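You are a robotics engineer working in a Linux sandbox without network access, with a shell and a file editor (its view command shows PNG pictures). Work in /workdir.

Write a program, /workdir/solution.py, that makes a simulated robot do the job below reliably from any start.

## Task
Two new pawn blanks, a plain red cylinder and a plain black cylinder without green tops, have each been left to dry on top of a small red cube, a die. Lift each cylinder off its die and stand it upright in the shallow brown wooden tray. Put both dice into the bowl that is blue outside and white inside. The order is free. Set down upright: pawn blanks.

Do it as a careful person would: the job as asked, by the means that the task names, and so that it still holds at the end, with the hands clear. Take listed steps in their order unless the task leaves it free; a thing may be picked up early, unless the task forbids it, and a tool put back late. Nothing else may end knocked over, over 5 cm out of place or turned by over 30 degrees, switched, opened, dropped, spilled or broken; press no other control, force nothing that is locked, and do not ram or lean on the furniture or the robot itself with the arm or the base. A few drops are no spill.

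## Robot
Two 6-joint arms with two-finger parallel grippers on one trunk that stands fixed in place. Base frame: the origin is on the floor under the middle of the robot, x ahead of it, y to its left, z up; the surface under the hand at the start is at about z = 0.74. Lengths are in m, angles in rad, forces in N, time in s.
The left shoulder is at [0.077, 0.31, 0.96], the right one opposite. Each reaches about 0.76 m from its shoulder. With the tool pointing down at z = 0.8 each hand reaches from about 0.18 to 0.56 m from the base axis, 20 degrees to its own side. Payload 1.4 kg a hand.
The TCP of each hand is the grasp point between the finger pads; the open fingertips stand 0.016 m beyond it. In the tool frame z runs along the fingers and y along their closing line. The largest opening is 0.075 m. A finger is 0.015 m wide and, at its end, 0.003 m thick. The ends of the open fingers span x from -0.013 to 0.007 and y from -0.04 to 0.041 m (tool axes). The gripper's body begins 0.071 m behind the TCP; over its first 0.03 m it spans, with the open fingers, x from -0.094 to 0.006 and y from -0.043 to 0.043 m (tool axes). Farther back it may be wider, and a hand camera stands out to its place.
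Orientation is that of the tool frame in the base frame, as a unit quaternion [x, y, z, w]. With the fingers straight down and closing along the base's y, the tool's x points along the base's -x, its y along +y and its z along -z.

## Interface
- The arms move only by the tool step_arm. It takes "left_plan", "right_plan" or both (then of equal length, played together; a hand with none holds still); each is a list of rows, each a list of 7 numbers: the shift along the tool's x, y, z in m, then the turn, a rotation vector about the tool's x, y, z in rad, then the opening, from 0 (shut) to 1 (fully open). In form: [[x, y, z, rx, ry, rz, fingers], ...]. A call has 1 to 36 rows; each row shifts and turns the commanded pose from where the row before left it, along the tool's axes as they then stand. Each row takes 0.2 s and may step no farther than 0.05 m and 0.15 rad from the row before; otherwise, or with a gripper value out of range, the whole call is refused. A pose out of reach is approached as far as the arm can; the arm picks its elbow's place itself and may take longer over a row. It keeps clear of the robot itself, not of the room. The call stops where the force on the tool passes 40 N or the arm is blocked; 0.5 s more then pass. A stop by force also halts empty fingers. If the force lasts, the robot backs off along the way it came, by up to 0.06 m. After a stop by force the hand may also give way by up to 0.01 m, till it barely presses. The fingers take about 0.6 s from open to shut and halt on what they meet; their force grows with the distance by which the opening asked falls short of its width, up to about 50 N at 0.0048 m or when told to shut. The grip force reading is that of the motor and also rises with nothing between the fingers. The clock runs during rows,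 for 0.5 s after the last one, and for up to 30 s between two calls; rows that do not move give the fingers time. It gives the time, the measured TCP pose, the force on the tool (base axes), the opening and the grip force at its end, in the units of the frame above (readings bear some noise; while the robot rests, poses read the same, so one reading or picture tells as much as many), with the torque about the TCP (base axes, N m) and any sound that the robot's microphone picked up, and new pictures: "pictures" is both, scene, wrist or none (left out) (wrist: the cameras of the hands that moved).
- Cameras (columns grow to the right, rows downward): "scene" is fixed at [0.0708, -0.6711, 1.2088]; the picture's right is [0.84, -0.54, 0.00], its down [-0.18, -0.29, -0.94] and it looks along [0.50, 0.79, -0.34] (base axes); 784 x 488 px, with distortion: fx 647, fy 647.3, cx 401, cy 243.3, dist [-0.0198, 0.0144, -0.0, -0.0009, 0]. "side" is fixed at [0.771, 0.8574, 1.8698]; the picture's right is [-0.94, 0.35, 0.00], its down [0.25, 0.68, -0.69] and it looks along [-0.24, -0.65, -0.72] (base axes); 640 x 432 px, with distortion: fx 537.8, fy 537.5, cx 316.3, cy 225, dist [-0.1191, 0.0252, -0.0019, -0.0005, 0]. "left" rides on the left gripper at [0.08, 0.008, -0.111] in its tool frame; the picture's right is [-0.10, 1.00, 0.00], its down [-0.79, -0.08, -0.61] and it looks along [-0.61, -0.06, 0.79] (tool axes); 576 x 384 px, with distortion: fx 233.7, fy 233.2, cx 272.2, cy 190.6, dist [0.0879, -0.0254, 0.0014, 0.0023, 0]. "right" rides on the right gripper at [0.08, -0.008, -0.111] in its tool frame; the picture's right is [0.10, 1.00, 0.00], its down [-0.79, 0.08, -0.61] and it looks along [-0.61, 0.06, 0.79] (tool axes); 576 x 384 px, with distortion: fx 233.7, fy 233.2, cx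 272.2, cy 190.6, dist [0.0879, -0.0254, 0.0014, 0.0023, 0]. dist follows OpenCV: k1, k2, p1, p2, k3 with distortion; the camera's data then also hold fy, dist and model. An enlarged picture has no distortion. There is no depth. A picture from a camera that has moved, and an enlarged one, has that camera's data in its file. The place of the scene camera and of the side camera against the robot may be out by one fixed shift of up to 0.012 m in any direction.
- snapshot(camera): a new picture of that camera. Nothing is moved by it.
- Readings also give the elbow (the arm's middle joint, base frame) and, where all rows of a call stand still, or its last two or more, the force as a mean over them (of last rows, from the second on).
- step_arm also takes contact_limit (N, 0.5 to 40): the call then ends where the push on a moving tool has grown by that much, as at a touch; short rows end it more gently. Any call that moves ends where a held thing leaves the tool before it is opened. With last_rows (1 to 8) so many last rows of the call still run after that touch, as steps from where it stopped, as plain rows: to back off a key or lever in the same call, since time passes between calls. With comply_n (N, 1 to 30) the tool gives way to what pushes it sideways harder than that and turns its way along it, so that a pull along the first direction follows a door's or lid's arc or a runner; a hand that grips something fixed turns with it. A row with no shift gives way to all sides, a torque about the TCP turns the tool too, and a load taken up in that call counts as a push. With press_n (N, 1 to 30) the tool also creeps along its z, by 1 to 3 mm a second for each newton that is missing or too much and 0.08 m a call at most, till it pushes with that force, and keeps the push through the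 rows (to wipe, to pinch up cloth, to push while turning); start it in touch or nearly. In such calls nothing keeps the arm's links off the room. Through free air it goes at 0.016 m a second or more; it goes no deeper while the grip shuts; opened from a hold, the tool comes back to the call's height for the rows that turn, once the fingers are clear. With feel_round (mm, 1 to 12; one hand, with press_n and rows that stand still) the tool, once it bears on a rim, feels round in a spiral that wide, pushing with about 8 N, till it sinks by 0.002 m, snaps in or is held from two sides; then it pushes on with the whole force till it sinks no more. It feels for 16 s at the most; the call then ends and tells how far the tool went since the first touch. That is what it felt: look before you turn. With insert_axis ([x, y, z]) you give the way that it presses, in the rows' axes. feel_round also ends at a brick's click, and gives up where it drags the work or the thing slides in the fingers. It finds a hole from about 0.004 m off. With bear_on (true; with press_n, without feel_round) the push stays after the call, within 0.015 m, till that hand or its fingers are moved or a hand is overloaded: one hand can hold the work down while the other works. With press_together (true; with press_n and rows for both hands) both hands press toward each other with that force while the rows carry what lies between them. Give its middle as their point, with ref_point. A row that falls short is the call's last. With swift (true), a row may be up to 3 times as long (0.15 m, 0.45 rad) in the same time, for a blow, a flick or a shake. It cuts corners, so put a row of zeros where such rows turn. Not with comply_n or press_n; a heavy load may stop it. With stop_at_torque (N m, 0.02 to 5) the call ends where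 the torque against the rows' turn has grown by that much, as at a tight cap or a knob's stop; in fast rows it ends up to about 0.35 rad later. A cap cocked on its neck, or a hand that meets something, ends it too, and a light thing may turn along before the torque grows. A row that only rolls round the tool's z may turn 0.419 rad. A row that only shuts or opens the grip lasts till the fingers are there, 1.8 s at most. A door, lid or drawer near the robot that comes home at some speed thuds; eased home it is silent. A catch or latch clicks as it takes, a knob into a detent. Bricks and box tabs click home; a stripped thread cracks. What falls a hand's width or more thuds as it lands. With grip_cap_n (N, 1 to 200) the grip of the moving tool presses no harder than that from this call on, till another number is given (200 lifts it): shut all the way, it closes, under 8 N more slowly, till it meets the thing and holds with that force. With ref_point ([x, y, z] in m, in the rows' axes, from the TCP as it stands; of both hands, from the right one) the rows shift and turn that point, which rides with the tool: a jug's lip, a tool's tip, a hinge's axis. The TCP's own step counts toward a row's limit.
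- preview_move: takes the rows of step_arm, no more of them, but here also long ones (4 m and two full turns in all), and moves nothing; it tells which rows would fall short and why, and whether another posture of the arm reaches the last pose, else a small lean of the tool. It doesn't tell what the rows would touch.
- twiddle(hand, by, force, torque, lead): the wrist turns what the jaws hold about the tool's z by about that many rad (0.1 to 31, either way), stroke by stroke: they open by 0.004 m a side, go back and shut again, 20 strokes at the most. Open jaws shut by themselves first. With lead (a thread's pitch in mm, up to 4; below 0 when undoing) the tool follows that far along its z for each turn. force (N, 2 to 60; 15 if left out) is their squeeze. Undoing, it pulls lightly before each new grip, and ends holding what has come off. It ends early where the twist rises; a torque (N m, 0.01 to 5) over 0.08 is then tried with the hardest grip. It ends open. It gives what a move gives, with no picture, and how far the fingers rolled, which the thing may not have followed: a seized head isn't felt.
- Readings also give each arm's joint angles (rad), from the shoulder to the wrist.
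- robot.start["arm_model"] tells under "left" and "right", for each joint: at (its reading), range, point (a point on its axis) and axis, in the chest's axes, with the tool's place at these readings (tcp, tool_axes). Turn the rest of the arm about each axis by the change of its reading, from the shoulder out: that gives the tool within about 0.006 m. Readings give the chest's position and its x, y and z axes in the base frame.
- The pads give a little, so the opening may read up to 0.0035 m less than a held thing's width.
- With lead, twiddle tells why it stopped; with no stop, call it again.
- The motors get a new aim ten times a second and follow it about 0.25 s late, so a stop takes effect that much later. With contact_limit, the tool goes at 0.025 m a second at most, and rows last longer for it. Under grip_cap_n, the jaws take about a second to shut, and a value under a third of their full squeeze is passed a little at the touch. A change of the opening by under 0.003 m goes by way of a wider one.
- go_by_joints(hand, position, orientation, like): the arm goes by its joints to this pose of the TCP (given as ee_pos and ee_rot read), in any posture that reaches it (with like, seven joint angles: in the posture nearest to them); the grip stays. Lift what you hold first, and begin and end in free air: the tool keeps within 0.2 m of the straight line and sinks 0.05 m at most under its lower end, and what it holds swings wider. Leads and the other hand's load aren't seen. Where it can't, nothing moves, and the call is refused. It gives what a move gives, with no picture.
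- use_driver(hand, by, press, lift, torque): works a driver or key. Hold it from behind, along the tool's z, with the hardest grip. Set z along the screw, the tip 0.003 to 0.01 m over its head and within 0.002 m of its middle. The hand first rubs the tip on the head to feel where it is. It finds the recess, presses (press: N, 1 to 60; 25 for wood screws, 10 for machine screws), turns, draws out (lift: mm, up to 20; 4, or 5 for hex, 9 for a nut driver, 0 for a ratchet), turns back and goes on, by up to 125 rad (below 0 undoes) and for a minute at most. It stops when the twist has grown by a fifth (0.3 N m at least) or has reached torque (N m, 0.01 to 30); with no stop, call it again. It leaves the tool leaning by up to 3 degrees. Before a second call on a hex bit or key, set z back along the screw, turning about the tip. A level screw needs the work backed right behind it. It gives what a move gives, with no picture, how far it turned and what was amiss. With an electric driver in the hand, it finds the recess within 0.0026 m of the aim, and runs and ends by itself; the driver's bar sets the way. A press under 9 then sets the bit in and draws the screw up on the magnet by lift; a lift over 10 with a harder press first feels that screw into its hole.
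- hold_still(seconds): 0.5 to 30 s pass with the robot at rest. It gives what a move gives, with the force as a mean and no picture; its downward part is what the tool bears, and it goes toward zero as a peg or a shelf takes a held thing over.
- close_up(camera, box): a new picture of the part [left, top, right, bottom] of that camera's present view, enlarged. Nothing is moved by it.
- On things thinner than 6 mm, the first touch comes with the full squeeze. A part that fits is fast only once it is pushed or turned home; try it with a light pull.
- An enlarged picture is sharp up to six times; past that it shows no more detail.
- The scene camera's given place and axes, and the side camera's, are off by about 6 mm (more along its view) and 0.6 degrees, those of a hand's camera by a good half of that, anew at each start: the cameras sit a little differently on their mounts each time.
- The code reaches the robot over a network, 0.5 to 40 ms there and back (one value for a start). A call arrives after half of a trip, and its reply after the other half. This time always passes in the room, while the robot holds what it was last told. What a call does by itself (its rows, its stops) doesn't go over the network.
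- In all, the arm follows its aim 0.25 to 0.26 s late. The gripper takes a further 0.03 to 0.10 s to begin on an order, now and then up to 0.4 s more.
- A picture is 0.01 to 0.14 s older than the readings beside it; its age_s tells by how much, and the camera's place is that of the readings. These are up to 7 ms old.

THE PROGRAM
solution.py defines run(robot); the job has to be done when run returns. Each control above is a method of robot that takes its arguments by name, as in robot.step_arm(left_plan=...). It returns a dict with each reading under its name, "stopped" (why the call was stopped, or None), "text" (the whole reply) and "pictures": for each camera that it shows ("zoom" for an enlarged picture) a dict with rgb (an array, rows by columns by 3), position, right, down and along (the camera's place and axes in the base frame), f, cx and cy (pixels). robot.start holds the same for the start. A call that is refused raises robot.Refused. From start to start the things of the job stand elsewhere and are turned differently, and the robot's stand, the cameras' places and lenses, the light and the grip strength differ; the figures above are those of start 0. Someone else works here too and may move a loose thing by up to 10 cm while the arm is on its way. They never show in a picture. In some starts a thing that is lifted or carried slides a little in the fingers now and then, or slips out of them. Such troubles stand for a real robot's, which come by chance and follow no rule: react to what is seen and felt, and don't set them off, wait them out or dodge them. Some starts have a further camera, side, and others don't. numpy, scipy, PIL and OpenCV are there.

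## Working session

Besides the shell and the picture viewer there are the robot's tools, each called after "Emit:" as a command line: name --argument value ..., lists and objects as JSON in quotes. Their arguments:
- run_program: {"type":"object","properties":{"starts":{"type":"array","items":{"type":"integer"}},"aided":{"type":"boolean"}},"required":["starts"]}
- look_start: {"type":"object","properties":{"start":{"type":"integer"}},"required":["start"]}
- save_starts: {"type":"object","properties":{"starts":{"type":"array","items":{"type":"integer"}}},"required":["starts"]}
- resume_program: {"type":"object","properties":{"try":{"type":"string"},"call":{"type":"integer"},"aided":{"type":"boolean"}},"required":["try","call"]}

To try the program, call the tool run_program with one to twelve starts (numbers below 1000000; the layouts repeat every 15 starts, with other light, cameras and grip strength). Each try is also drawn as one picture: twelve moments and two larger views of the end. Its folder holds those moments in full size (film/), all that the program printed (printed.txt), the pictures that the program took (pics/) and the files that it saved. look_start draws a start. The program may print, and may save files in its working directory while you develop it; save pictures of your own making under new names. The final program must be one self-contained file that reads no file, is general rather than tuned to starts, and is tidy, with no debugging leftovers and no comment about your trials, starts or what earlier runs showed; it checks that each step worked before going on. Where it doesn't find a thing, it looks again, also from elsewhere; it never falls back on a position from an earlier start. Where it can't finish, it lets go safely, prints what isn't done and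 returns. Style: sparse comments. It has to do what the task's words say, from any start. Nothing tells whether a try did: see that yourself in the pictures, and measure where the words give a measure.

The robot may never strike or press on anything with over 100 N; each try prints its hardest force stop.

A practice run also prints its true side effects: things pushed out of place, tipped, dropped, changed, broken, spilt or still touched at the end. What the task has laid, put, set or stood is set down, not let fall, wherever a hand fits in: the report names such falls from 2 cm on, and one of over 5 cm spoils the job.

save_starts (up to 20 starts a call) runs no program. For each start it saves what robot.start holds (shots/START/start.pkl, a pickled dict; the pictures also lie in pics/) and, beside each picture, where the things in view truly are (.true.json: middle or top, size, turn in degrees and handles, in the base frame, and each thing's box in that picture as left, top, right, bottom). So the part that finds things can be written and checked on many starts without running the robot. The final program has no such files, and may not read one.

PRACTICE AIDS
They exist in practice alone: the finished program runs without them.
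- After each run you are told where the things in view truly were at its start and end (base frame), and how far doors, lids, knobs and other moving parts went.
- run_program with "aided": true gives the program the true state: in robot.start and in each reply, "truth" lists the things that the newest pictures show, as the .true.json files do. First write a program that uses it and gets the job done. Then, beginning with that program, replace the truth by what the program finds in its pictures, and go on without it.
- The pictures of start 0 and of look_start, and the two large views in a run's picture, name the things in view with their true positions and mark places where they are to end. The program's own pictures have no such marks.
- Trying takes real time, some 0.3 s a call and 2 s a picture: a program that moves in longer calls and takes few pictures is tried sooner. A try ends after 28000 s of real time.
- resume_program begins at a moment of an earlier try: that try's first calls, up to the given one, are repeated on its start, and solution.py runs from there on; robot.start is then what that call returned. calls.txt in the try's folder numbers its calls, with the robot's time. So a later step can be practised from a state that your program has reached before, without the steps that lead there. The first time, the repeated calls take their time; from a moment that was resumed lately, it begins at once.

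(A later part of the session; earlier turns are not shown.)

```bash
cd /workdir; wc -l lib.py parts/*; cut -c1-190 runs/006_start10/dev.txt
```

```text
  1260 lib.py
    65 parts/a_head.py
   171 parts/b_arm.py
   181 parts/c_view.py
   178 parts/d_fit.py
   181 parts/e_world.py
   177 parts/f_plan.py
   307 parts/g_job.py
    84 parts/x_aided1.py
   103 parts/x_dev.py
  2707 total
  2   0.0 mount right True [ 2.3 -3.1 -1.0]
  4   0.0 mount left True [0.1 0.2 0.9]
  5   4.0     move r 16 to [ 300.0 -460.0 1000.0] [-17.2   2.9] off [-0.9 -1.5 -0.1] F [-5.0  3.9 -3.0]
  6   4.8     fingers 0.075 w 75.1 moved [ 0.0 -0.2  0.1]
  7   8.3     move l 15 to [ 356.3   79.8 1030.0] [-14.4  18.0] off [-2.2  0.8 -4.2] F [-6.3  5.6 -5.7]
  9   8.3  examine 9 stacked-r(436,148,-1)q0.92 -> stacked-r(433,148,-1)q0.87
 10   8.3  examine 10 standing-b(442,-8,1)q0.74 -> stacked-b(431,-3,-3)q0.54
 10   8.3 scan 8 left bowl(544,-9,113)q0.98 tray(549,187,117)q0.88 stacked-r(433,148,-1)q0.87 stacked-b(431,-3,-3)q0.54 d[ 0.6 -0.1 -0.9] w[-0.3  0.3  0.3]
 10   8.3 GRASP stacked-r(433,148,-1)q0.87 2.0 ('left', -22, 30, 0.046) 0.0s
 11  11.2     move l 7 to [429.1 150.0 865.0] [-22.1  30.0] off [ 1.0  1.4 -0.9] F [ 1.4 -2.6  1.6]
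 12  11.2 scan 12 left bowl(543,-8,113)q0.60 tray(548,188,117)q0.91 stacked-r(436,148,83)q0.85 stacked-b(433,0,6)q0.85 d[ 6.4 -3.1 -4.2] w[-0.5 -0.1  0.4]
 13  11.2  examine 13 stacked-r(436,148,83)q0.85 -> stacked-r(437,148,-3)q0.85
 14  13.1     move l 1 to [432.4 149.8 819.9] [-22.1  30.0] off [-0.6 -0.1 -0.5] F [-1.3  1.6  3.3]
 16  13.1  refine 16 True stacked-r(436,147,-6)q0.85 q0.87/1 change [-1.7 -1.7  1.1] d[ 7.2 -1.7 -1.3] w[-0.8  1.3  0.1]
 17  14.7     move l 2 to [431.4 149.2 785.9] [-22.1  30.0] off [-1.1  0.7 -2.5] F [0.7 0.3 1.7]
 19  14.7  refine 19 True stacked-r(436,147,-5)q0.85 q0.82/1 change [ 0.2 -1.1  0.1] d[ 7.2 -1.3 -1.1] w[-0.8  1.4  0.1]
 20  15.6     move l 1 to [431.5 148.6 780.9] [-22.1  30.0] off [ 0.4 -0.1 -1.2] F [1.3 0.9 2.3]
 21  17.5     fingers 0 w 17.3 moved [ 0.7  0.3 -0.2]
 22  18.8     move l 2 to [432.7 148.8 809.4] [-22.1  30.0] off [-0.7  0.2  0.0] F [-1.0  1.8 -2.9]
 24  18.8  in hand 24 met 0.93 w 17.3 middle [0.7 0.2 9.3] change [-0.1  0.2 -0.6] upright 32.7 change 2.7
 24  18.8 DELIVER 0.4 tray standing (array([562.5, 160.4, 745.0]), -31, 33) 0.0s
 25  20.5     move l 5 to [528.4 180.3 810.0] [-30.5  32.7] off [-0.7  0.8 -0.6] F [-5.3  0.8  1.0]
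 27  20.5  in hand 27 met 0.95 w 17.3 middle [0.9 0.3 9.0] change [ 0.2  0.1 -0.3] upright 32.5 change -0.2
 27  20.5 scan 26 left tray(548,189,117)q0.94 die(436,147,-1)q0.94 d[ 7.2 -3.2 -0.2] w[-1.1  1.6  0.1]
 27  20.5 DELIVER 0.4 tray standing (array([562.4, 160.9, 745.0]), -30, 33) 0.0s
 28  22.1     move l 3 to [558.7 162.8 797.7] [-30.5  32.5] off [-1.3  0.5 -0.7] F [-9.0  3.3  1.2]
 29  23.4     move l 2 to [558.7 162.8 775.7] [-30.5  32.5] off [ 0.9 -0.1 -0.9] F [ 5.3 -0.1  0.5]
 30  24.1     move l 1 to [558.7 162.8 771.2] [-30.5  32.5] off [-0.4  2.2 -1.5] F [ 3.7 -1.8  1.0]
 31  24.8     move l 1 to [558.7 162.8 768.7] [-30.5  32.5] off [ 0.1 -0.9  0.7] F [-3.3  0.7  2.6]
 32  25.6     move l 1 to [558.7 162.8 766.2] [-30.5  32.5] off [0.7 0.4 2.9] F [-5.0  1.6  4.0]
 33  26.3     move l 1 to [558.7 162.8 763.7] [-30.5  32.5] off [ 3.5 -0.9  5.2] F [ 0.5 -0.5  5.9]
 34  27.6     move l 1 to [562.2 161.9 768.9] [-30.3  33.6] off [ 0.1 -1.1  0.8] F [-4.1  0.5  2.6]
 34  27.6  touch True rel. expected [ 3.6 -2.0  2.0]
 35  29.6     fingers 0.032 w 32.2 moved [0.3 0.3 0.5]
 36  31.1     move l 1 to [562.6 161.1 810.2] [-30.5  32.5] off [-1.1  1.6 -2.5] F [ 1.1 -0.2 -3.0]
 37  32.2     move l 1 to [561.5 162.7 865.0] [-30.6  32.2] off [-0.8  0.4 -0.6] F [-0.6  0.2 -2.9]
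 38  33.9     move l 4 to [518.9 172.0 920.0] [-15.6   5.0] off [-0.8  1.9  2.9] F [-11.7   3.6  -3.4]
 39  33.9 scan 39 left bowl(542,-8,109)q0.92 tray(549,189,117)q0.88 standing-r(567,159,7)q0.98 stacked-b(434,-1,2)q0.84 die(437,147,2)q0.66 d[ 9.6 -1.9 -0.8] w[-0.8  0.9  0.9]
 39  33.9 GRASP stacked-b(434,-1,2)q0.84 3.3 ('left', -9, 33, 0.046) 1.2s
 40  37.4     move l 7 to [428.9  -0.5 865.0] [-8.9 33.0] off [-3.4  1.6 -6.6] F [ 2.3 -1.6  0.0]
 41  37.4 scan 41 left bowl(551,-8,164)q0.81 tray(549,189,118)q0.86 stacked-b(435,-2,-4)q0.83 die(438,147,0)q0.68 d[ 9.8 -1.3 -2.9] w[-0.5  1.0  1.2]
 42  37.4  examine 42 stacked-b(435,-2,-4)q0.83 -> stacked-b(437,-2,88)q0.61
 43  39.2     move l 1 to [431.8  -1.6 819.7] [-8.9 33.0] off [-1.0  1.8 -0.3] F [-1.9  2.9  2.8]
 45  39.2  refine 45 True stacked-b(437,-2,-2)q0.61 q0.55/13 change [0.7 1.0 0.1] d[ 7.8 -0.1 -3.3] w[-0.8  0.9  0.7]
 46  41.1     move l 2 to [431.9  -1.1 785.7] [-8.9 33.0] off [-2.2  1.8 -3.6] F [-0.2  0.0  2.2]
 48  41.1  refine 48 True stacked-b(437,-2,-1)q0.61 q0.67/13 change [ 0.3 -0.1 -0.1] d[ 8.0 -0.1 -3.2] w[-0.7  1.0  0.7]
 49  42.3     move l 1 to [431.9  -1.2 780.7] [-8.9 33.0] off [-1.0  0.5 -2.7] F [-0.6 -1.0  2.0]
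 50  43.2     move l 1 to [431.9  -1.2 779.7] [-8.9 33.0] off [ 2.1 -1.7  1.1] F [-0.7 -0.4 -1.3]
 51  44.1     move l 1 to [431.9  -1.2 779.7] [-8.9 33.0] off [-0.7  1.1 -1.6] F [ 3.3 -2.4 -1.9]
 52  45.0     move l 1 to [431.9  -1.2 779.7] [-8.9 33.0] off [-1.1  0.3 -1.0] F [-2.8  3.7 -0.2]
 53  45.8     move l 1 to [431.9  -1.2 779.7] [-8.9 33.0] off [ 1.4 -0.1  0.5] F [-0.9 -0.6 -1.9]
 54  47.3     fingers 0 w 17.3 moved [ 1.7 -0.6  1.0]
 55  48.8     move l 2 to [435.0  -2.0 811.2] [-8.9 33.0] off [-0.1  0.0 -0.7] F [-0.9  0.6 -2.2]
 57  48.8  in hand 57 met 0.66 w 17.3 middle [ 2.4  0.9 10.4] change [0.2 0.9 0.5] upright 31.2 change -2.0
 57  48.8 DELIVER 0.7 tray standing (array([534.7, 216.1, 745.0]), -25, 31) 0.0s
 58  51.4     move l 10 to [499.6 231.5 810.0] [-25.0  31.2] off [0.5 2.4 2.1] F [-5.8  0.3  0.0]
 60  51.4  in hand 60 met 0.77 w 17.3 middle [ 2.4  0.5 10.6] change [-0.0 -0.4  0.1] upright 29.2 change -1.9
 60  51.4 scan 59 left tray(549,189,118)q0.91 die(438,146,0)q0.84 d[ 8.3 -2.7 -0.0] w[-1.3  0.8  0.7]
 60  51.4 DELIVER 0.6 tray standing (array([534.7, 216.7, 745.0]), -25, 29) 0.0s
 61  52.9     move l 3 to [531.8 217.5 800.1] [-24.9  29.2] off [-1.7 -0.4 -0.6] F [-8.5  0.9  1.0]
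 62  54.3     move l 2 to [531.8 217.5 778.1] [-24.9  29.2] off [-0.4 -0.1 -1.5] F [0.1 1.2 1.8]
 63  55.0     move l 1 to [531.8 217.5 773.6] [-24.9  29.2] off [-0.8 -0.6 -0.7] F [ 0.7 -0.1  1.6]
 64  55.7     move l 1 to [531.8 217.5 771.1] [-24.9  29.2] off [0.4 0.6 0.1] F [0.9 0.1 3.0]
 65  56.4     move l 1 to [531.8 217.5 768.6] [-24.9  29.2] off [ 1.5 -1.0  2.3] F [-4.8  1.3  3.0]
 66  57.4     move l 1 to [531.8 217.5 766.1] [-24.9  29.2] off [2.6 0.8 4.4] F [0.0 0.5 5.6]
 67  58.3     move l 1 to [534.4 218.3 770.5] [-24.7  29.9] off [ 0.5 -1.2  0.8] F [-2.1  0.1  1.1]
 67  58.3  touch True rel. expected [ 3.1 -0.4  1.2]
 68  60.2     fingers 0.032 w 32.2 moved [ 0.1 -0.3  0.2]
 69  61.7     move l 1 to [535.0 216.8 811.5] [-24.9  29.2] off [-1.2  1.2 -3.0] F [-2.0  0.3 -2.4]
 70  62.9     move l 1 to [533.8 218.0 865.0] [-24.9  29.2] off [0.1 0.3 0.9] F [-0.7  0.2 -2.1]
 71  64.2     move l 4 to [493.7 224.1 920.0] [-9.9  5.0] off [-0.4  1.6 -0.2] F [-9.9  1.7 -1.8]
 72  64.2 scan 72 left bowl(550,-8,149)q0.85 tray(551,189,119)q0.95 standing-r(570,160,4)q0.97 standing-b(538,216,18)q0.93 die(439,145,-0)q0.91 die(439,-3,91)q0.83 d[ 9.7 -3.2  1.0] w[-0.7  
 72  64.2 GRASP die(439,145,-0)q0.91 2.3 ('left', 0, 30, 0.046) 0.0s
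 73  66.2     move l 4 to [433.0 145.4 865.0] [-0.3 30.0] off [-0.4 -2.1  1.5] F [ 0.0  0.7 -1.2]
 74  66.2 scan 74 left tray(551,189,120)q0.97 die(440,145,2)q0.93 die(440,-4,1)q0.83 d[10.1 -3.7 -0.5] w[-1.1  0.6  2.3]
 75  66.2  examine 75 die(440,145,2)q0.93 -> die(441,145,2)q0.91
 76  68.3     move l 1 to [434.1 145.0 800.9] [-0.3 30.0] off [-1.9  0.8 -2.4] F [-0.6 -0.2  2.3]
 78  68.3  refine 78 True die(440,145,1)q0.91 q0.94/1 change [ 0.2 -0.4  0.7] d[ 9.6 -3.6  0.7] w[-1.1  1.0  2.3]
 79  69.9     move l 2 to [434.1 144.9 766.9] [-0.3 30.0] off [-2.1  0.9 -1.7] F [ 0.2 -0.3  2.9]
 81  69.9  refine 81 True die(442,145,2)q0.91 q0.80/1 change [ 2.5 -0.4 -0.5] d[ 8.5 -3.5  1.3] w[-1.2  0.9  2.2]
 82  71.0     move l 1 to [435.2 144.8 761.9] [-0.3 30.0] off [ 0.6  0.2 -0.6] F [-2.2  0.4  1.1]
 83  72.7     fingers 0 w 15.1 moved [ 1.3  0.0 -0.3]
 84  74.2     move l 2 to [437.1 145.0 791.0] [-0.3 30.0] off [ 0.6 -0.4  0.5] F [ 0.1 -0.3 -2.5]
 86  74.2  in hand 86 met 0.59 w 15.1 middle [ 2.2 -0.0 12.1] change [ 0.6 -0.0 -2.2] upright 31.0 change 0.9
 86  74.2 DELIVER 1.0 bowl die (array([560.6, -14.9, 748.0]), -32, 31) 0.1s
 87  76.3     move l 7 to [518.9  11.4 865.0] [-32.2  31.0] off [-0.8  0.2 -0.2] F [-7.4  5.7 -0.5]
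 89  76.3  in hand 89 met 0.95 w 15.1 middle [ 2.6  0.1 11.7] change [ 0.3  0.1 -0.4] upright 33.1 change 2.1
 89  76.3 scan 88 left bowl(549,-8,147)q0.94 d[11.3 -1.7 -4.2] w[-1.0  0.5  2.3]
 89  76.3 DELIVER 1.1 bowl die (array([549.0,  -8.3, 748.0]), -32, 26) 0.1s
 90  78.0     move l 4 to [546.6  -6.9 798.2] [-32.2  26.0] off [-1.1  2.7  0.0] F [-10.5   7.3   0.1]
 91  79.3     move l 2 to [546.6  -6.9 776.2] [-32.2  26.0] off [-2.2  0.2 -5.4] F [-4.1  2.8  0.4]
 92  80.2     move l 1 to [546.6  -6.9 774.2] [-32.2  26.0] off [ 0.3 -0.3 -2.3] F [ 7.0 -5.0 -1.6]
 93  80.9     move l 1 to [546.6  -6.9 771.7] [-32.2  26.0] off [ 2.0  0.5 -0.5] F [11.7 -7.2 -1.5]
 94  81.7     move l 1 to [546.6  -6.9 769.2] [-32.2  26.0] off [-1.4 -0.1 -2.2] F [ 6.9 -2.7 -1.3]
 95  82.6     move l 1 to [546.6  -6.9 766.7] [-32.2  26.0] off [0.3 0.3 0.1] F [ 3.6 -2.9  0.4]
 96  83.3     move l 1 to [546.6  -6.9 764.2] [-32.2  26.0] off [0.3 0.6 1.8] F [-7.7  4.9  1.0]
 97  84.2     move l 1 to [546.6  -6.9 761.7] [-32.2  26.0] off [-0.6 -1.1  3.9] F [-6.2  4.6  2.3]
 98  85.2     move l 1 to [546.0  -8.0 765.6] [-32.1  26.1] off [ 0.2 -0.2  0.7] F [-1.6  1.9  0.2]
 98  85.2  touch True rel. expected [-0.4 -1.3 -1.9]
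 99  86.5     fingers 0.032 w 32.0 moved [ 0.0 -0.1  0.1]
100  88.0     move l 1 to [546.2  -8.3 806.4] [-32.2  26.0] off [0.2 0.3 1.0] F [ 9.9 -7.7 -0.7]
101  89.1     move l 1 to [546.4  -8.0 865.0] [-32.2  25.9] off [-1.3  1.5  0.5] F [-6.7  4.3 -3.2]
102  90.6     move l 3 to [456.6  48.7 920.0] [-32.4   5.0] off [-1.4  3.1 -3.2] F [ 0.9  0.5 -0.3]
103  90.6 scan 103 left bowl(549,-8,149)q0.98 tray(551,188,119)q0.94 standing-b(538,216,-2)q0.99 standing-r(570,159,3)q0.99 die(441,-4,89)q0.80 die(547,-7,59)q0.57 d[10.5 -1.5 -3.5] w[-0.3  
103  90.6 GRASP die(441,-4,89)q0.80 6.1 ('left', -1, 36, 0.046) 0.2s
104  93.3     move l 4 to [433.3  -4.2 865.0] [-1.1 36.0] off [-1.4  0.6 -0.9] F [ 0.8  1.1 -0.7]
105  93.3 scan 105 left bowl(549,-6,143)q0.85 tray(550,188,119)q0.79 die(442,-5,1)q0.94 d[14.8 -2.0 -4.8] w[-0.6  0.6  2.1]
106  93.3  examine 106 die(442,-5,1)q0.94 -> die(442,-5,90)q0.94
107  95.3     move l 1 to [434.7  -4.6 800.5] [-1.1 36.0] off [ 0.1 -0.0 -0.2] F [-2.2  1.5  1.3]
109  95.3  refine 109 True die(442,-5,90)q0.94 q0.94/1 change [ 1.1 -0.5 -1.1] d[13.0 -1.2 -1.8] w[-0.6  1.1  1.7]
110  96.9     move l 2 to [435.0  -4.8 766.5] [-1.1 36.0] off [-2.5  0.4 -1.2] F [-1.1  0.3  2.6]
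112  96.9  refine 112 True die(443,-5,90)q0.94 q0.82/1 change [ 2.5 -0.8 -0.2] d[12.1 -0.8 -1.5] w[-0.8  1.2  1.6]
113  98.0     move l 1 to [436.0  -5.2 761.5] [-1.1 36.0] off [ 0.2 -0.1 -1.6] F [-1.1  1.2  0.2]
114  99.9     fingers 0 w 14.9 moved [ 0.1 -0.1 -0.1]
115 101.4     move l 2 to [436.3  -5.4 789.8] [-1.1 36.0] off [ 0.5 -0.3 -1.9] F [ 4.0 -3.8 -2.5]
117 101.4  in hand 117 met 0.63 w 14.9 middle [-0.3  0.2 13.4] change [-1.5  0.2 -0.4] upright 36.7 change 0.6
117 101.4 DELIVER 3.9 bowl die (array([566.4, -16.7, 748.0]), -32, 26) 0.0s
118 104.1     move l 5 to [523.0  10.2 865.0] [-32.0  26.0] off [-1.4  1.1  0.8] F [-10.5   5.5  -1.5]
120 104.1  in hand 120 met 0.92 w 14.9 middle [-0.3  0.1 13.5] change [-0.0 -0.0  0.1] upright 36.0 change -0.7
120 104.1 scan 119 left bowl(550,-6,144)q0.92 die(547,-4,-31)q0.67 d[10.9 -2.0 -4.0] w[-0.5  0.6  1.6]
120 104.1 DELIVER 3.8 bowl die (array([566.6, -16.5, 748.0]), -32, 26) 0.0s
121 105.9     move l 4 to [561.3 -13.3 806.0] [-32.0  26.0] off [-1.3  0.5  1.0] F [ 1.0 -0.8  0.9]
122 107.3     move l 2 to [561.3 -13.3 776.8] [-32.0  26.0] off [-0.2  0.9 -3.1] F [ 0.1 -0.4  2.0]
123 108.2     move l 1 to [561.3 -13.3 772.3] [-32.0  26.0] off [ 0.4 -0.6  0.8] F [-5.8  4.7 -0.2]
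124 109.3     move l 1 to [561.3 -13.3 769.8] [-32.0  26.0] off [-0.7  1.0 -2.9] F [-8.3  4.9  2.0]
125 110.0     move l 1 to [561.3 -13.3 767.3] [-32.0  26.0] off [ 0.3  0.5 -0.3] F [-7.3  3.9  0.7]
126 110.8     move l 1 to [561.3 -13.3 764.8] [-32.0  26.0] off [ 2.3 -0.2  2.7] F [ 0.5 -0.5 -0.6]
127 111.5     move l 1 to [561.3 -13.3 762.3] [-32.0  26.0] off [ 1.8 -0.9  5.0] F [ 6.7 -3.6  0.9]
128 112.2     move l 1 to [563.1 -14.3 767.3] [-31.8  26.8] off [ 0.6  0.6 -0.2] F [ 4.6 -3.8  0.3]
128 112.2  touch True rel. expected [ 2.4 -0.3 -1.7]
129 114.0     fingers 0.032 w 32.0 moved [-0.5 -0.2  0.4]
130 115.5     move l 1 to [563.2 -13.9 807.5] [-32.0  26.0] off [-1.9  2.2 -4.8] F [-7.3  4.1 -3.1]
131 116.8     move l 1 to [554.5  -7.4 865.0] [-32.1  25.3] off [-1.5  0.2  0.5] F [-7.1  4.8 -1.8]
132 118.3     move l 3 to [459.6  51.3 920.0] [-31.9   5.0] off [-1.6  1.0 -0.3] F [10.9 -5.6  2.5]
134 118.3  examine 134 lying-r(555,-9,154)q0.62 ->
134 118.3 scan 133 left bowl(550,-6,141)q0.98 tray(551,189,119)q0.93 standing-r(570,160,1)q0.99 standing-b(538,216,1)q0.98 d[10.2 -0.9 -4.5] w[-0.3  0.1  2.2]
134 118.3 SETBACK the die is not where it was set down
135 119.6     fingers 0.075 w 75.1 moved [0.0 0.5 0.1]
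136 120.3     move l 1 to [457.2  53.3 919.0] [-31.1   5.3] off [-1.3  1.8  4.6] F [-3.2  1.4 -1.9]
137 121.4     move l 3 to [459.6  50.9 920.0] [-31.9   5.0] off [0.5 0.4 5.6] F [-10.9   6.2  -3.7]
139 121.4  examine 139 lying-r(555,-8,154)q0.58 ->
139 121.4 scan 138 left bowl(549,-6,142)q0.98 tray(551,189,120)q0.94 standing-r(570,160,-1)q0.99 standing-b(537,216,4)q0.98 d[10.2 -1.7 -3.7] w[-0.2 -0.1  2.2]
140 123.4     move l 5 to [ 356.3   79.8 1030.0] [-14.4  18.0] off [-1.9  1.2  1.1] F [ 4.2 -0.9  0.7]
141 123.4 scan 141 left bowl(550,-5,116)q0.98 tray(551,190,119)q0.87 standing-r(569,161,1)q0.99 standing-b(537,218,1)q0.99 d[ 7.0 -3.9 -2.1] w[-0.2  0.3  1.9]
142 125.8     move l 8 to [507.1 199.9 920.0] [-12.6   5.0] off [-2.5  2.4  0.3] F [-13.1   2.9  -2.9]
143 125.8 scan 143 left bowl(549,-6,116)q0.89 tray(551,190,119)q0.91 standing-r(570,161,-6)q0.98 standing-b(537,218,3)q0.92 d[ 9.6 -3.9 -0.5] w[-0.3  0.2  2.3]
144 128.1     move l 7 to [460.2  50.1 920.0] [-32.0   5.0] off [-1.8  0.3 -4.4] F [ 8.6 -5.3  2.1]
146 128.1  examine 146 lying-r(556,-9,154)q0.54 ->
146 128.1 scan 145 left bowl(549,-7,120)q0.98 tray(551,190,119)q0.95 standing-r(570,161,-9)q0.98 standing-b(537,217,2)q0.98 d[10.3 -0.9 -3.2] w[-0.2  0.4  2.3]
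147 132.3     move l 16 to [ 300.0  460.0 1000.0] [17.2  2.9] off [0.8 1.4 0.9] F [-1.9 -1.3 -2.3]
148 133.0     fingers 0.075 w 75.1 moved [0.1 0.1 0.1]
149 135.6     move r 10 to [ 381.7 -186.2 1030.0] [ 7.5 18.0] off [ 0.7  1.8 -1.1] F [-6.7 -2.6 -3.9]
150 135.6 scan 150 right bowl(549,-6,90)q0.89 tray(552,189,117)q0.84 standing-r(570,160,0)q0.92 d[ 5.9 -5.5 -4.5] w[ 0.3  0.7 -1.3]
151 137.2     move r 4 to [ 358.4 -177.1  920.0] [22.4  5.0] off [-0.3 -1.3 -1.2] F [-4.8 -2.0 -1.2]
152 137.2 scan 152 right d[ 5.9 -5.5 -4.5] w[ 0.3  0.7 -1.3]
153 139.1     move r 6 to [348.2 -11.8 920.0] [45.0  5.0] off [-1.5 -1.6 -1.1] F [-6.0 -5.9 -1.5]
154 139.1 scan 154 right bowl(548,-6,93)q0.93 tray(552,190,117)q0.92 d[ 10.1 -10.9  -3.8] w[-0.3  0.3 -1.2]
155 143.3     move r 17 to [ 300.0 -460.0 1000.0] [-17.2   2.9] off [ 0.0 -1.3 -1.6] F [-0.6  0.7 -1.0]
156 144.0     fingers 0.075 w 75.1 moved [-0.1 -0.3  0.0]
157 146.3     move l 9 to [ 400.8  218.3 1030.0] [-5.2 18.0] off [ 1.1 -1.1  1.8] F [3.7 1.8 2.2]
158 146.3 scan 158 left bowl(548,-5,95)q0.92 tray(552,191,119)q0.94 standing-r(570,162,-0)q0.99 standing-b(538,218,-2)q0.99 d[ 9.8 -2.2 -0.4] w[-0.9  0.6  1.6]
159 148.2     move l 5 to [356.8 212.7 920.0] [-16.4   5.0] off [-0.3 -0.2 -1.0] F [-2.3  2.3  1.0]
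160 148.2 scan 160 left tray(551,190,118)q0.98 standing-r(569,160,-1)q0.99 standing-b(538,217,2)q0.99 d[11.3  0.1 -0.0] w[-0.9  0.4  1.7]
161 150.8     move l 8 to [ 478.2   99.1 1030.0] [-10.7  18.0] off [-2.6  0.7  8.4] F [-9.5  4.9 -7.6]
163 150.8  examine 163 lying-r(555,-7,154)q0.62 ->
163 150.8 scan 162 left tray(551,190,120)q0.88 standing-r(570,162,7)q0.99 standing-b(537,218,-1)q0.98 d[ 9.5 -0.7 -0.2] w[-0.8  0.5  1.9]
164 154.2     move l 12 to [ 200.2  321.2 1030.0] [ 2.5 18.0] off [-0.2  1.4  2.5] F [ 1.2 -2.8  2.5]
165 154.2 scan 165 left bowl(549,-6,89)q0.92 tray(549,192,118)q0.96 standing-b(536,220,-1)q0.99 d[10.1  1.0 -1.0] w[-1.4 -0.5  1.0]
166 156.4     move l 7 to [ 300.0  460.0 1000.0] [17.2  2.9] off [-2.3 -0.7 -0.5] F [-4.7 -2.9 -2.3]
167 157.1     fingers 0.075 w 75.1 moved [ 0.3  0.1 -0.1]
168 159.1     move r 7 to [ 200.0 -300.0 1030.0] [-0.0 18.0] off [-0.4  0.3  0.5] F [ 1.6 -3.3  2.9]
169 159.1 scan 169 right bowl(551,-4,92)q0.90 tray(549,190,119)q0.78 d[  3.3 -15.0  -1.7] w[ 0.8  0.3 -0.3]
170 161.5     move r 8 to [ 300.0 -460.0 1000.0] [-17.2   2.9] off [-0.1 -0.6 -2.6] F [-4.8  2.9 -4.5]
171 162.2     fingers 0.075 w 75.1 moved [ 0.5 -0.4  0.2]
173 162.2  examine 173 die(566,160,51)q0.63 -> standing-r(567,161,7)q0.95
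173 162.2 scan 172 side tray(549,190,119)q0.62 standing-b(534,217,6)q0.81 standing-r(567,161,7)q0.95 d[ 2.3 -0.4  4.1] w[ 0.0 -0.2 -0.1]
174 162.2 scan 174 scene bowl(550,-3,92)q0.83 standing-b(539,219,-0)q0.98 standing-r(571,162,2)q0.93 d[ 1.7 -2.6  3.8] w[-0.2  0.3  0.2]
174 162.2 END
```

View /workdir/runs/006_start10/dev0.png

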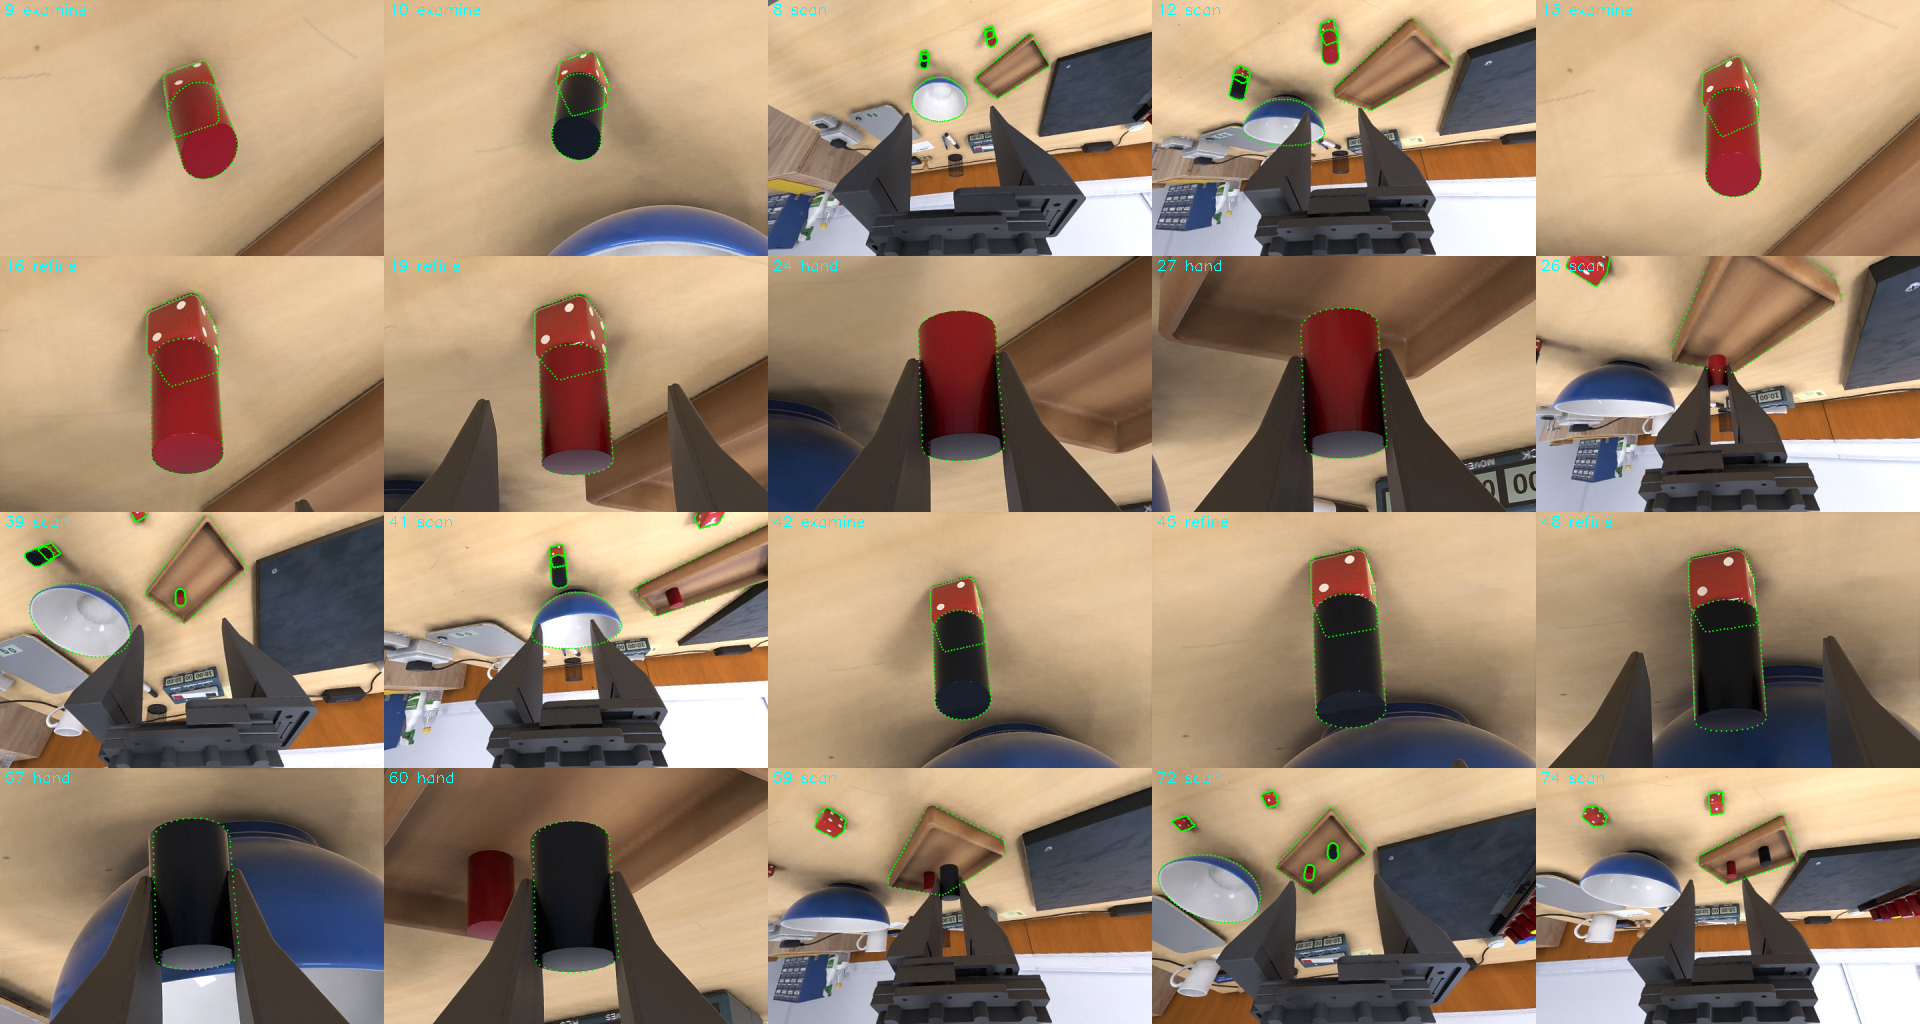

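```bash
cd /workdir && grep -v "    move\|    fingers" runs/006_start0/dev.txt | cut -c1-175 | sed -n 1,75p
```

```text
  2   0.0 mount right True [-1.7  3.1 -0.9]
  4   0.0 mount left True [ 3.2  1.6 -3.6]
  9   7.0  examine 9 stacked-r(425,48,-7)q0.93 -> stacked-r(425,47,85)q0.85
 10   7.0  examine 10 standing-b(427,-111,0)q0.88 -> stacked-b(420,-104,-1)q0.59
 10   7.0 scan 8 left tray(579,82,39)q0.97 stacked-r(425,47,85)q0.85 stacked-b(420,-104,-1)q0.59 d[-0.2 -0.8  0.1] w[ 3.7 -0.5 -0.6]
 12  10.0 scan 12 left tray(580,82,39)q0.92 stacked-b(420,-103,-1)q0.93 stacked-r(424,47,85)q0.92 d[-2.9 -4.2  0.3] w[ 3.9  0.2 -1.6]
 17  17.2  examine 17 standing-b(433,-98,-9)q0.58 -> stacked-b(422,-102,1)q0.53
 17  17.2 scan 16 right bowl(628,-176,145)q0.88 tray(581,82,42)q0.75 stacked-r(424,47,-4)q0.95 stacked-b(422,-102,1)q0.53 d[-6.2 -0.5 -3.6] w[-1.2 -3.2  2.6]
 17  17.2 GRASP stacked-b(422,-102,1)q0.53 2.4 ('right', 29, 36, 0.046) 0.4s
 19  20.1 scan 19 right bowl(618,-165,174)q0.81 tray(580,82,41)q0.59 stacked-r(424,46,-2)q0.94 stacked-b(423,-103,72)q0.79 d[-3.7 -1.8 -1.4] w[-0.9 -4.4  2.0]
 20  20.1  examine 20 stacked-b(423,-103,72)q0.79 -> stacked-b(424,-103,-0)q0.55
 23  21.8  refine 23 True stacked-b(423,-104,91)q0.55 q0.69/13 change [-0.6 -1.8  1.3] d[-6.0  0.4  4.5] w[-1.5 -2.9  1.2]
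 26  23.8  refine 26 True stacked-b(424,-104,94)q0.55 q0.80/1 change [0.7 0.4 0.2] d[-6.2  0.6  4.8] w[-1.7 -2.7  1.2]
 35  31.1  in hand 35 met 0.85 w 17.2 middle [ 1.4 -0.4 10.4] change [ 1.5 -0.4  0.5] upright 33.0 change -2.9
 35  31.1 DELIVER 0.9 tray standing (array([557.0,  62.0, 745.0]), 36, 36) 0.0s
 38  33.2  in hand 38 met 0.44 w 17.2 middle [ 1.4 -0.4 10.4] change [0.0 0.0 0.0] upright 33.0 change 0.0
 38  33.2 scan 37 right tray(580,83,40)q0.70 d[-6.8 -1.3  6.4] w[-1.3 -2.6  1.1]
 38  33.2 DELIVER 0.8 tray standing (array([556.6,  62.9, 745.0]), 36, 36) 0.0s
 46  41.5  touch True rel. expected [3.1 3.8 3.9]
 51  47.7 scan 51 right bowl(618,-167,172)q0.83 tray(580,85,41)q0.84 die(423,-103,-0)q0.97 standing-b(560,71,1)q0.96 stacked-r(423,49,-7)q0.93 d[-6.4  6.4  4.0] w[-0.8 -2.0  2
 51  47.7 GRASP stacked-r(423,49,-7)q0.93 2.8 ('left', -35, 30, 0.046) 1.0s
 55  57.3 scan 55 left bowl(619,-170,167)q0.76 tray(579,88,39)q0.96 stacked-r(423,50,-5)q0.85 die(422,-100,90)q0.57 d[-4.0  5.4 -3.4] w[ 3.4 -0.2  0.6]
 56  57.3  examine 56 stacked-r(423,50,-5)q0.85 -> stacked-r(424,51,86)q0.82
 59  59.1  refine 59 True stacked-r(424,51,85)q0.82 q0.85/1 change [-1.0 -0.9  1.5] d[-3.3  4.4 -2.7] w[3.4 0.5 0.8]
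 62  60.7  refine 62 True stacked-r(423,51,84)q0.82 q0.88/1 change [-0.8 -0.7  1.1] d[-2.8  4.2 -3.0] w[3.6 0.5 0.8]
 68  65.5  in hand 68 met 0.92 w 17.2 middle [0.2 0.2 9.3] change [ 0.1  0.2 -0.5] upright 32.4 change 2.4
 68  65.5 DELIVER 0.7 tray standing (array([603.3, 108.1, 745.0]), -34, 32) 0.0s
 71  67.6  in hand 71 met 0.90 w 17.2 middle [0.2 0.5 9.2] change [ 0.1  0.3 -0.1] upright 31.3 change -1.1
 71  67.6 scan 70 left tray(580,89,40)q0.92 d[-5.8  0.4 -2.7] w[3.3 0.7 0.8]
 71  67.6 DELIVER 0.6 tray standing (array([603.9, 109.0, 745.0]), -34, 31) 0.0s
 78  74.3  touch True rel. expected [ 2.9 -1.5  3.5]
 83  79.9 scan 83 left tray(580,89,41)q0.92 standing-r(607,108,-0)q0.98 standing-b(560,74,2)q0.97 die(423,51,0)q0.85 die(422,-99,90)q0.68 d[-4.8 -0.4  2.6] w[4.3 0.7 0.8]
 83  79.9 GRASP die(423,51,0)q0.85 3.6 ('right', 0, 30, 0.046) 0.1s
 87  88.8 scan 87 right bowl(619,-170,168)q0.62 tray(579,89,40)q0.95 die(423,52,87)q0.91 die(422,-99,-0)q0.84 d[-8.9  7.7  3.1] w[-1.1 -2.1  1.5]
 88  88.8  examine 88 die(423,52,87)q0.91 -> die(424,52,89)q0.90
 91  90.9  refine 91 False die(424,52,89)q0.90 q0.00/1 change [-0.4 -0.1  0.6] d[-10.4   5.7   6.4] w[-0.7 -1.7  1.9]
 91  90.9 SETBACK the die is not where it was
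 96  96.4  examine 96 die(359,79,5)q0.78 -> die(360,79,4)q0.84
 97  96.4  examine 97 die(605,109,32)q0.71 -> lying-r(611,112,30)q0.72
 97  96.4 scan 95 right tray(579,88,39)q0.91 die(360,79,4)q0.84 lying-r(611,112,30)q0.72 d[-8.9 11.0 11.4] w[-0.7 -1.3  2.3]
 97  96.4 GRASP lying-r(611,112,30)q0.72 20.6 ('right', 36, 48, 0.036) 4.3s
100 103.5  examine 100 standing-r(606,109,25)q0.82 -> standing-r(606,109,2)q0.92
100 103.5 scan 99 right tray(578,89,42)q0.61 standing-r(606,109,2)q0.92 d[-6.9  7.4  3.6] w[-1.0 -1.9  2.6]
101 103.5  examine 101 standing-r(606,109,2)q0.92 -> standing-r(606,109,2)q0.96
101 103.5 GRASP die(422,-99,-0)q0.84 2.5 ('right', 0, 30, 0.046) 0.0s
103 106.5 scan 103 right bowl(619,-169,165)q0.74 tray(578,87,41)q0.60 die(422,-99,-3)q0.91 d[-9.1  6.1  1.2] w[-1.7 -2.6  1.7]
104 106.5  examine 104 die(422,-99,-3)q0.91 -> die(422,-99,-1)q0.87
107 108.5  refine 107 True die(422,-98,0)q0.87 q0.90/1 change [-0.9  1.5  0.2] d[-9.8  4.2  5.7] w[-1.6 -1.8  1.8]
110 110.1  refine 110 True die(422,-98,0)q0.87 q0.87/1 change [ 1.5  0.2 -0.0] d[-10.7   4.1   6.1] w[-1.8 -2.2  1.8]
115 114.0  in hand 115 met 0.95 w 15.2 middle [ 2.3 -0.0 12.7] change [ 0.2 -0.0 -1.7] upright 33.4 change 3.2
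115 114.0 DELIVER 0.9 bowl die (array([ 631.7, -165.9,  748.0]), 13, 33) 0.1s
118 116.3  in hand 118 met 0.88 w 15.2 middle [ 2.4 -0.2 12.3] change [ 0.1 -0.2 -0.4] upright 33.8 change 0.4
118 116.3 scan 117 right bowl(618,-168,21)q0.87 tray(583,82,40)q0.71 d[-6.2  2.0  2.8] w[-2.3 -2.8  1.5]
118 116.3 DELIVER 1.0 bowl die (array([ 630.9, -165.3,  748.0]), 13, 34) 0.1s
126 124.2  touch True rel. expected [ 5.7  2.0 -0.5]
131 130.6 scan 131 right bowl(618,-169,20)q0.86 tray(584,81,41)q0.88 standing-b(562,67,0)q0.99 d[-7.0  3.2 -4.7] w[-1.5 -3.5  2.1]
131 130.6 SETBACK the die is not where it was set down
135 133.8 scan 135 right bowl(619,-169,20)q0.88 tray(585,80,41)q0.88 standing-b(563,66,-0)q0.98 die(368,72,6)q0.81 d[-7.4  3.5 -6.0] w[-1.4 -3.6  2.3]
137 136.5 scan 137 right bowl(619,-170,19)q0.83 tray(583,82,40)q0.86 standing-b(562,68,-0)q0.99 standing-r(611,101,-0)q0.88 die(368,71,7)q0.75 d[-6.8  7.3 -3.9] w[-1.2 -3.4  1
140 138.9  examine 140 die(612,103,37)q0.82 -> standing-r(611,103,9)q0.82
140 138.9 scan 139 right bowl(619,-170,16)q0.92 tray(584,82,41)q0.83 standing-b(562,68,-1)q0.94 standing-r(611,103,9)q0.82 die(368,71,4)q0.65 d[-5.8  7.1 -2.6] w[-0.7 -3.3  2.
142 141.3 scan 142 right bowl(620,-168,21)q0.89 tray(584,82,41)q0.88 standing-b(563,69,-1)q0.99 d[-6.9  2.8 -4.1] w[-1.2 -3.3  2.3]
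145 143.3  examine 145 die(611,105,42)q0.85 -> standing-r(611,105,-1)q0.91
146 143.3  examine 146 lying-b(567,73,45)q0.80 -> standing-b(563,70,-11)q0.96
146 143.3 scan 144 right bowl(620,-167,19)q0.91 tray(584,82,41)q0.76 standing-r(611,105,-1)q0.91 standing-b(563,70,-11)q0.96 die(368,70,3)q0.73 d[-6.4  1.5 -6.1] w[-1.2 -3.5  
148 145.2 scan 148 right die(368,69,3)q0.68 d[-6.4  1.5 -6.1] w[-1.2 -3.5  2.2]
151 147.1  examine 151 lying-b(557,195,176)q0.56 ->
151 147.1 scan 150 right tray(580,78,39)q0.57 die(367,69,91)q0.70 d[-8.0  1.4 -0.5] w[-0.4 -3.5  2.4]
155 154.6 scan 155 left bowl(620,-167,18)q0.55 tray(581,85,41)q0.89 standing-r(608,105,0)q0.99 standing-b(561,70,-2)q0.99 d[-6.1 -7.2  0.1] w[3.7 0.5 1.4]
157 156.2 scan 157 left tray(580,84,41)q0.91 standing-r(608,104,1)q0.99 standing-b(561,69,-2)q0.99 die(367,67,9)q0.68 d[-5.1 -6.5  1.1] w[3.9 0.3 1.4]
159 158.6 scan 159 left bowl(620,-168,15)q0.56 tray(580,86,41)q0.95 standing-r(608,106,1)q0.99 standing-b(561,70,-2)q0.99 d[-4.2 -5.2 -0.6] w[3.9 0.2 1.7]
161 162.0 scan 161 left tray(580,87,40)q0.95 d[-5.6 -6.5  0.1] w[3.2 1.2 0.9]
165 166.8 scan 165 right bowl(621,-167,13)q0.90 tray(580,86,40)q0.59 die(364,70,2)q0.65 d[-13.8   1.0  -1.4] w[-1.8 -2.7  1.9]
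168 169.9 scan 168 side tray(581,85,40)q0.97 standing-r(609,104,1)q1.00 standing-b(562,69,-0)q0.92 d[-3.5  0.3  0.9] w[-0.1  0.5 -0.3]
169 169.9 scan 169 scene tray(582,83,43)q0.84 die(365,68,7)q0.61 d[-2.7  5.1 -2.4] w[-0.3  0.3  0.4]
```

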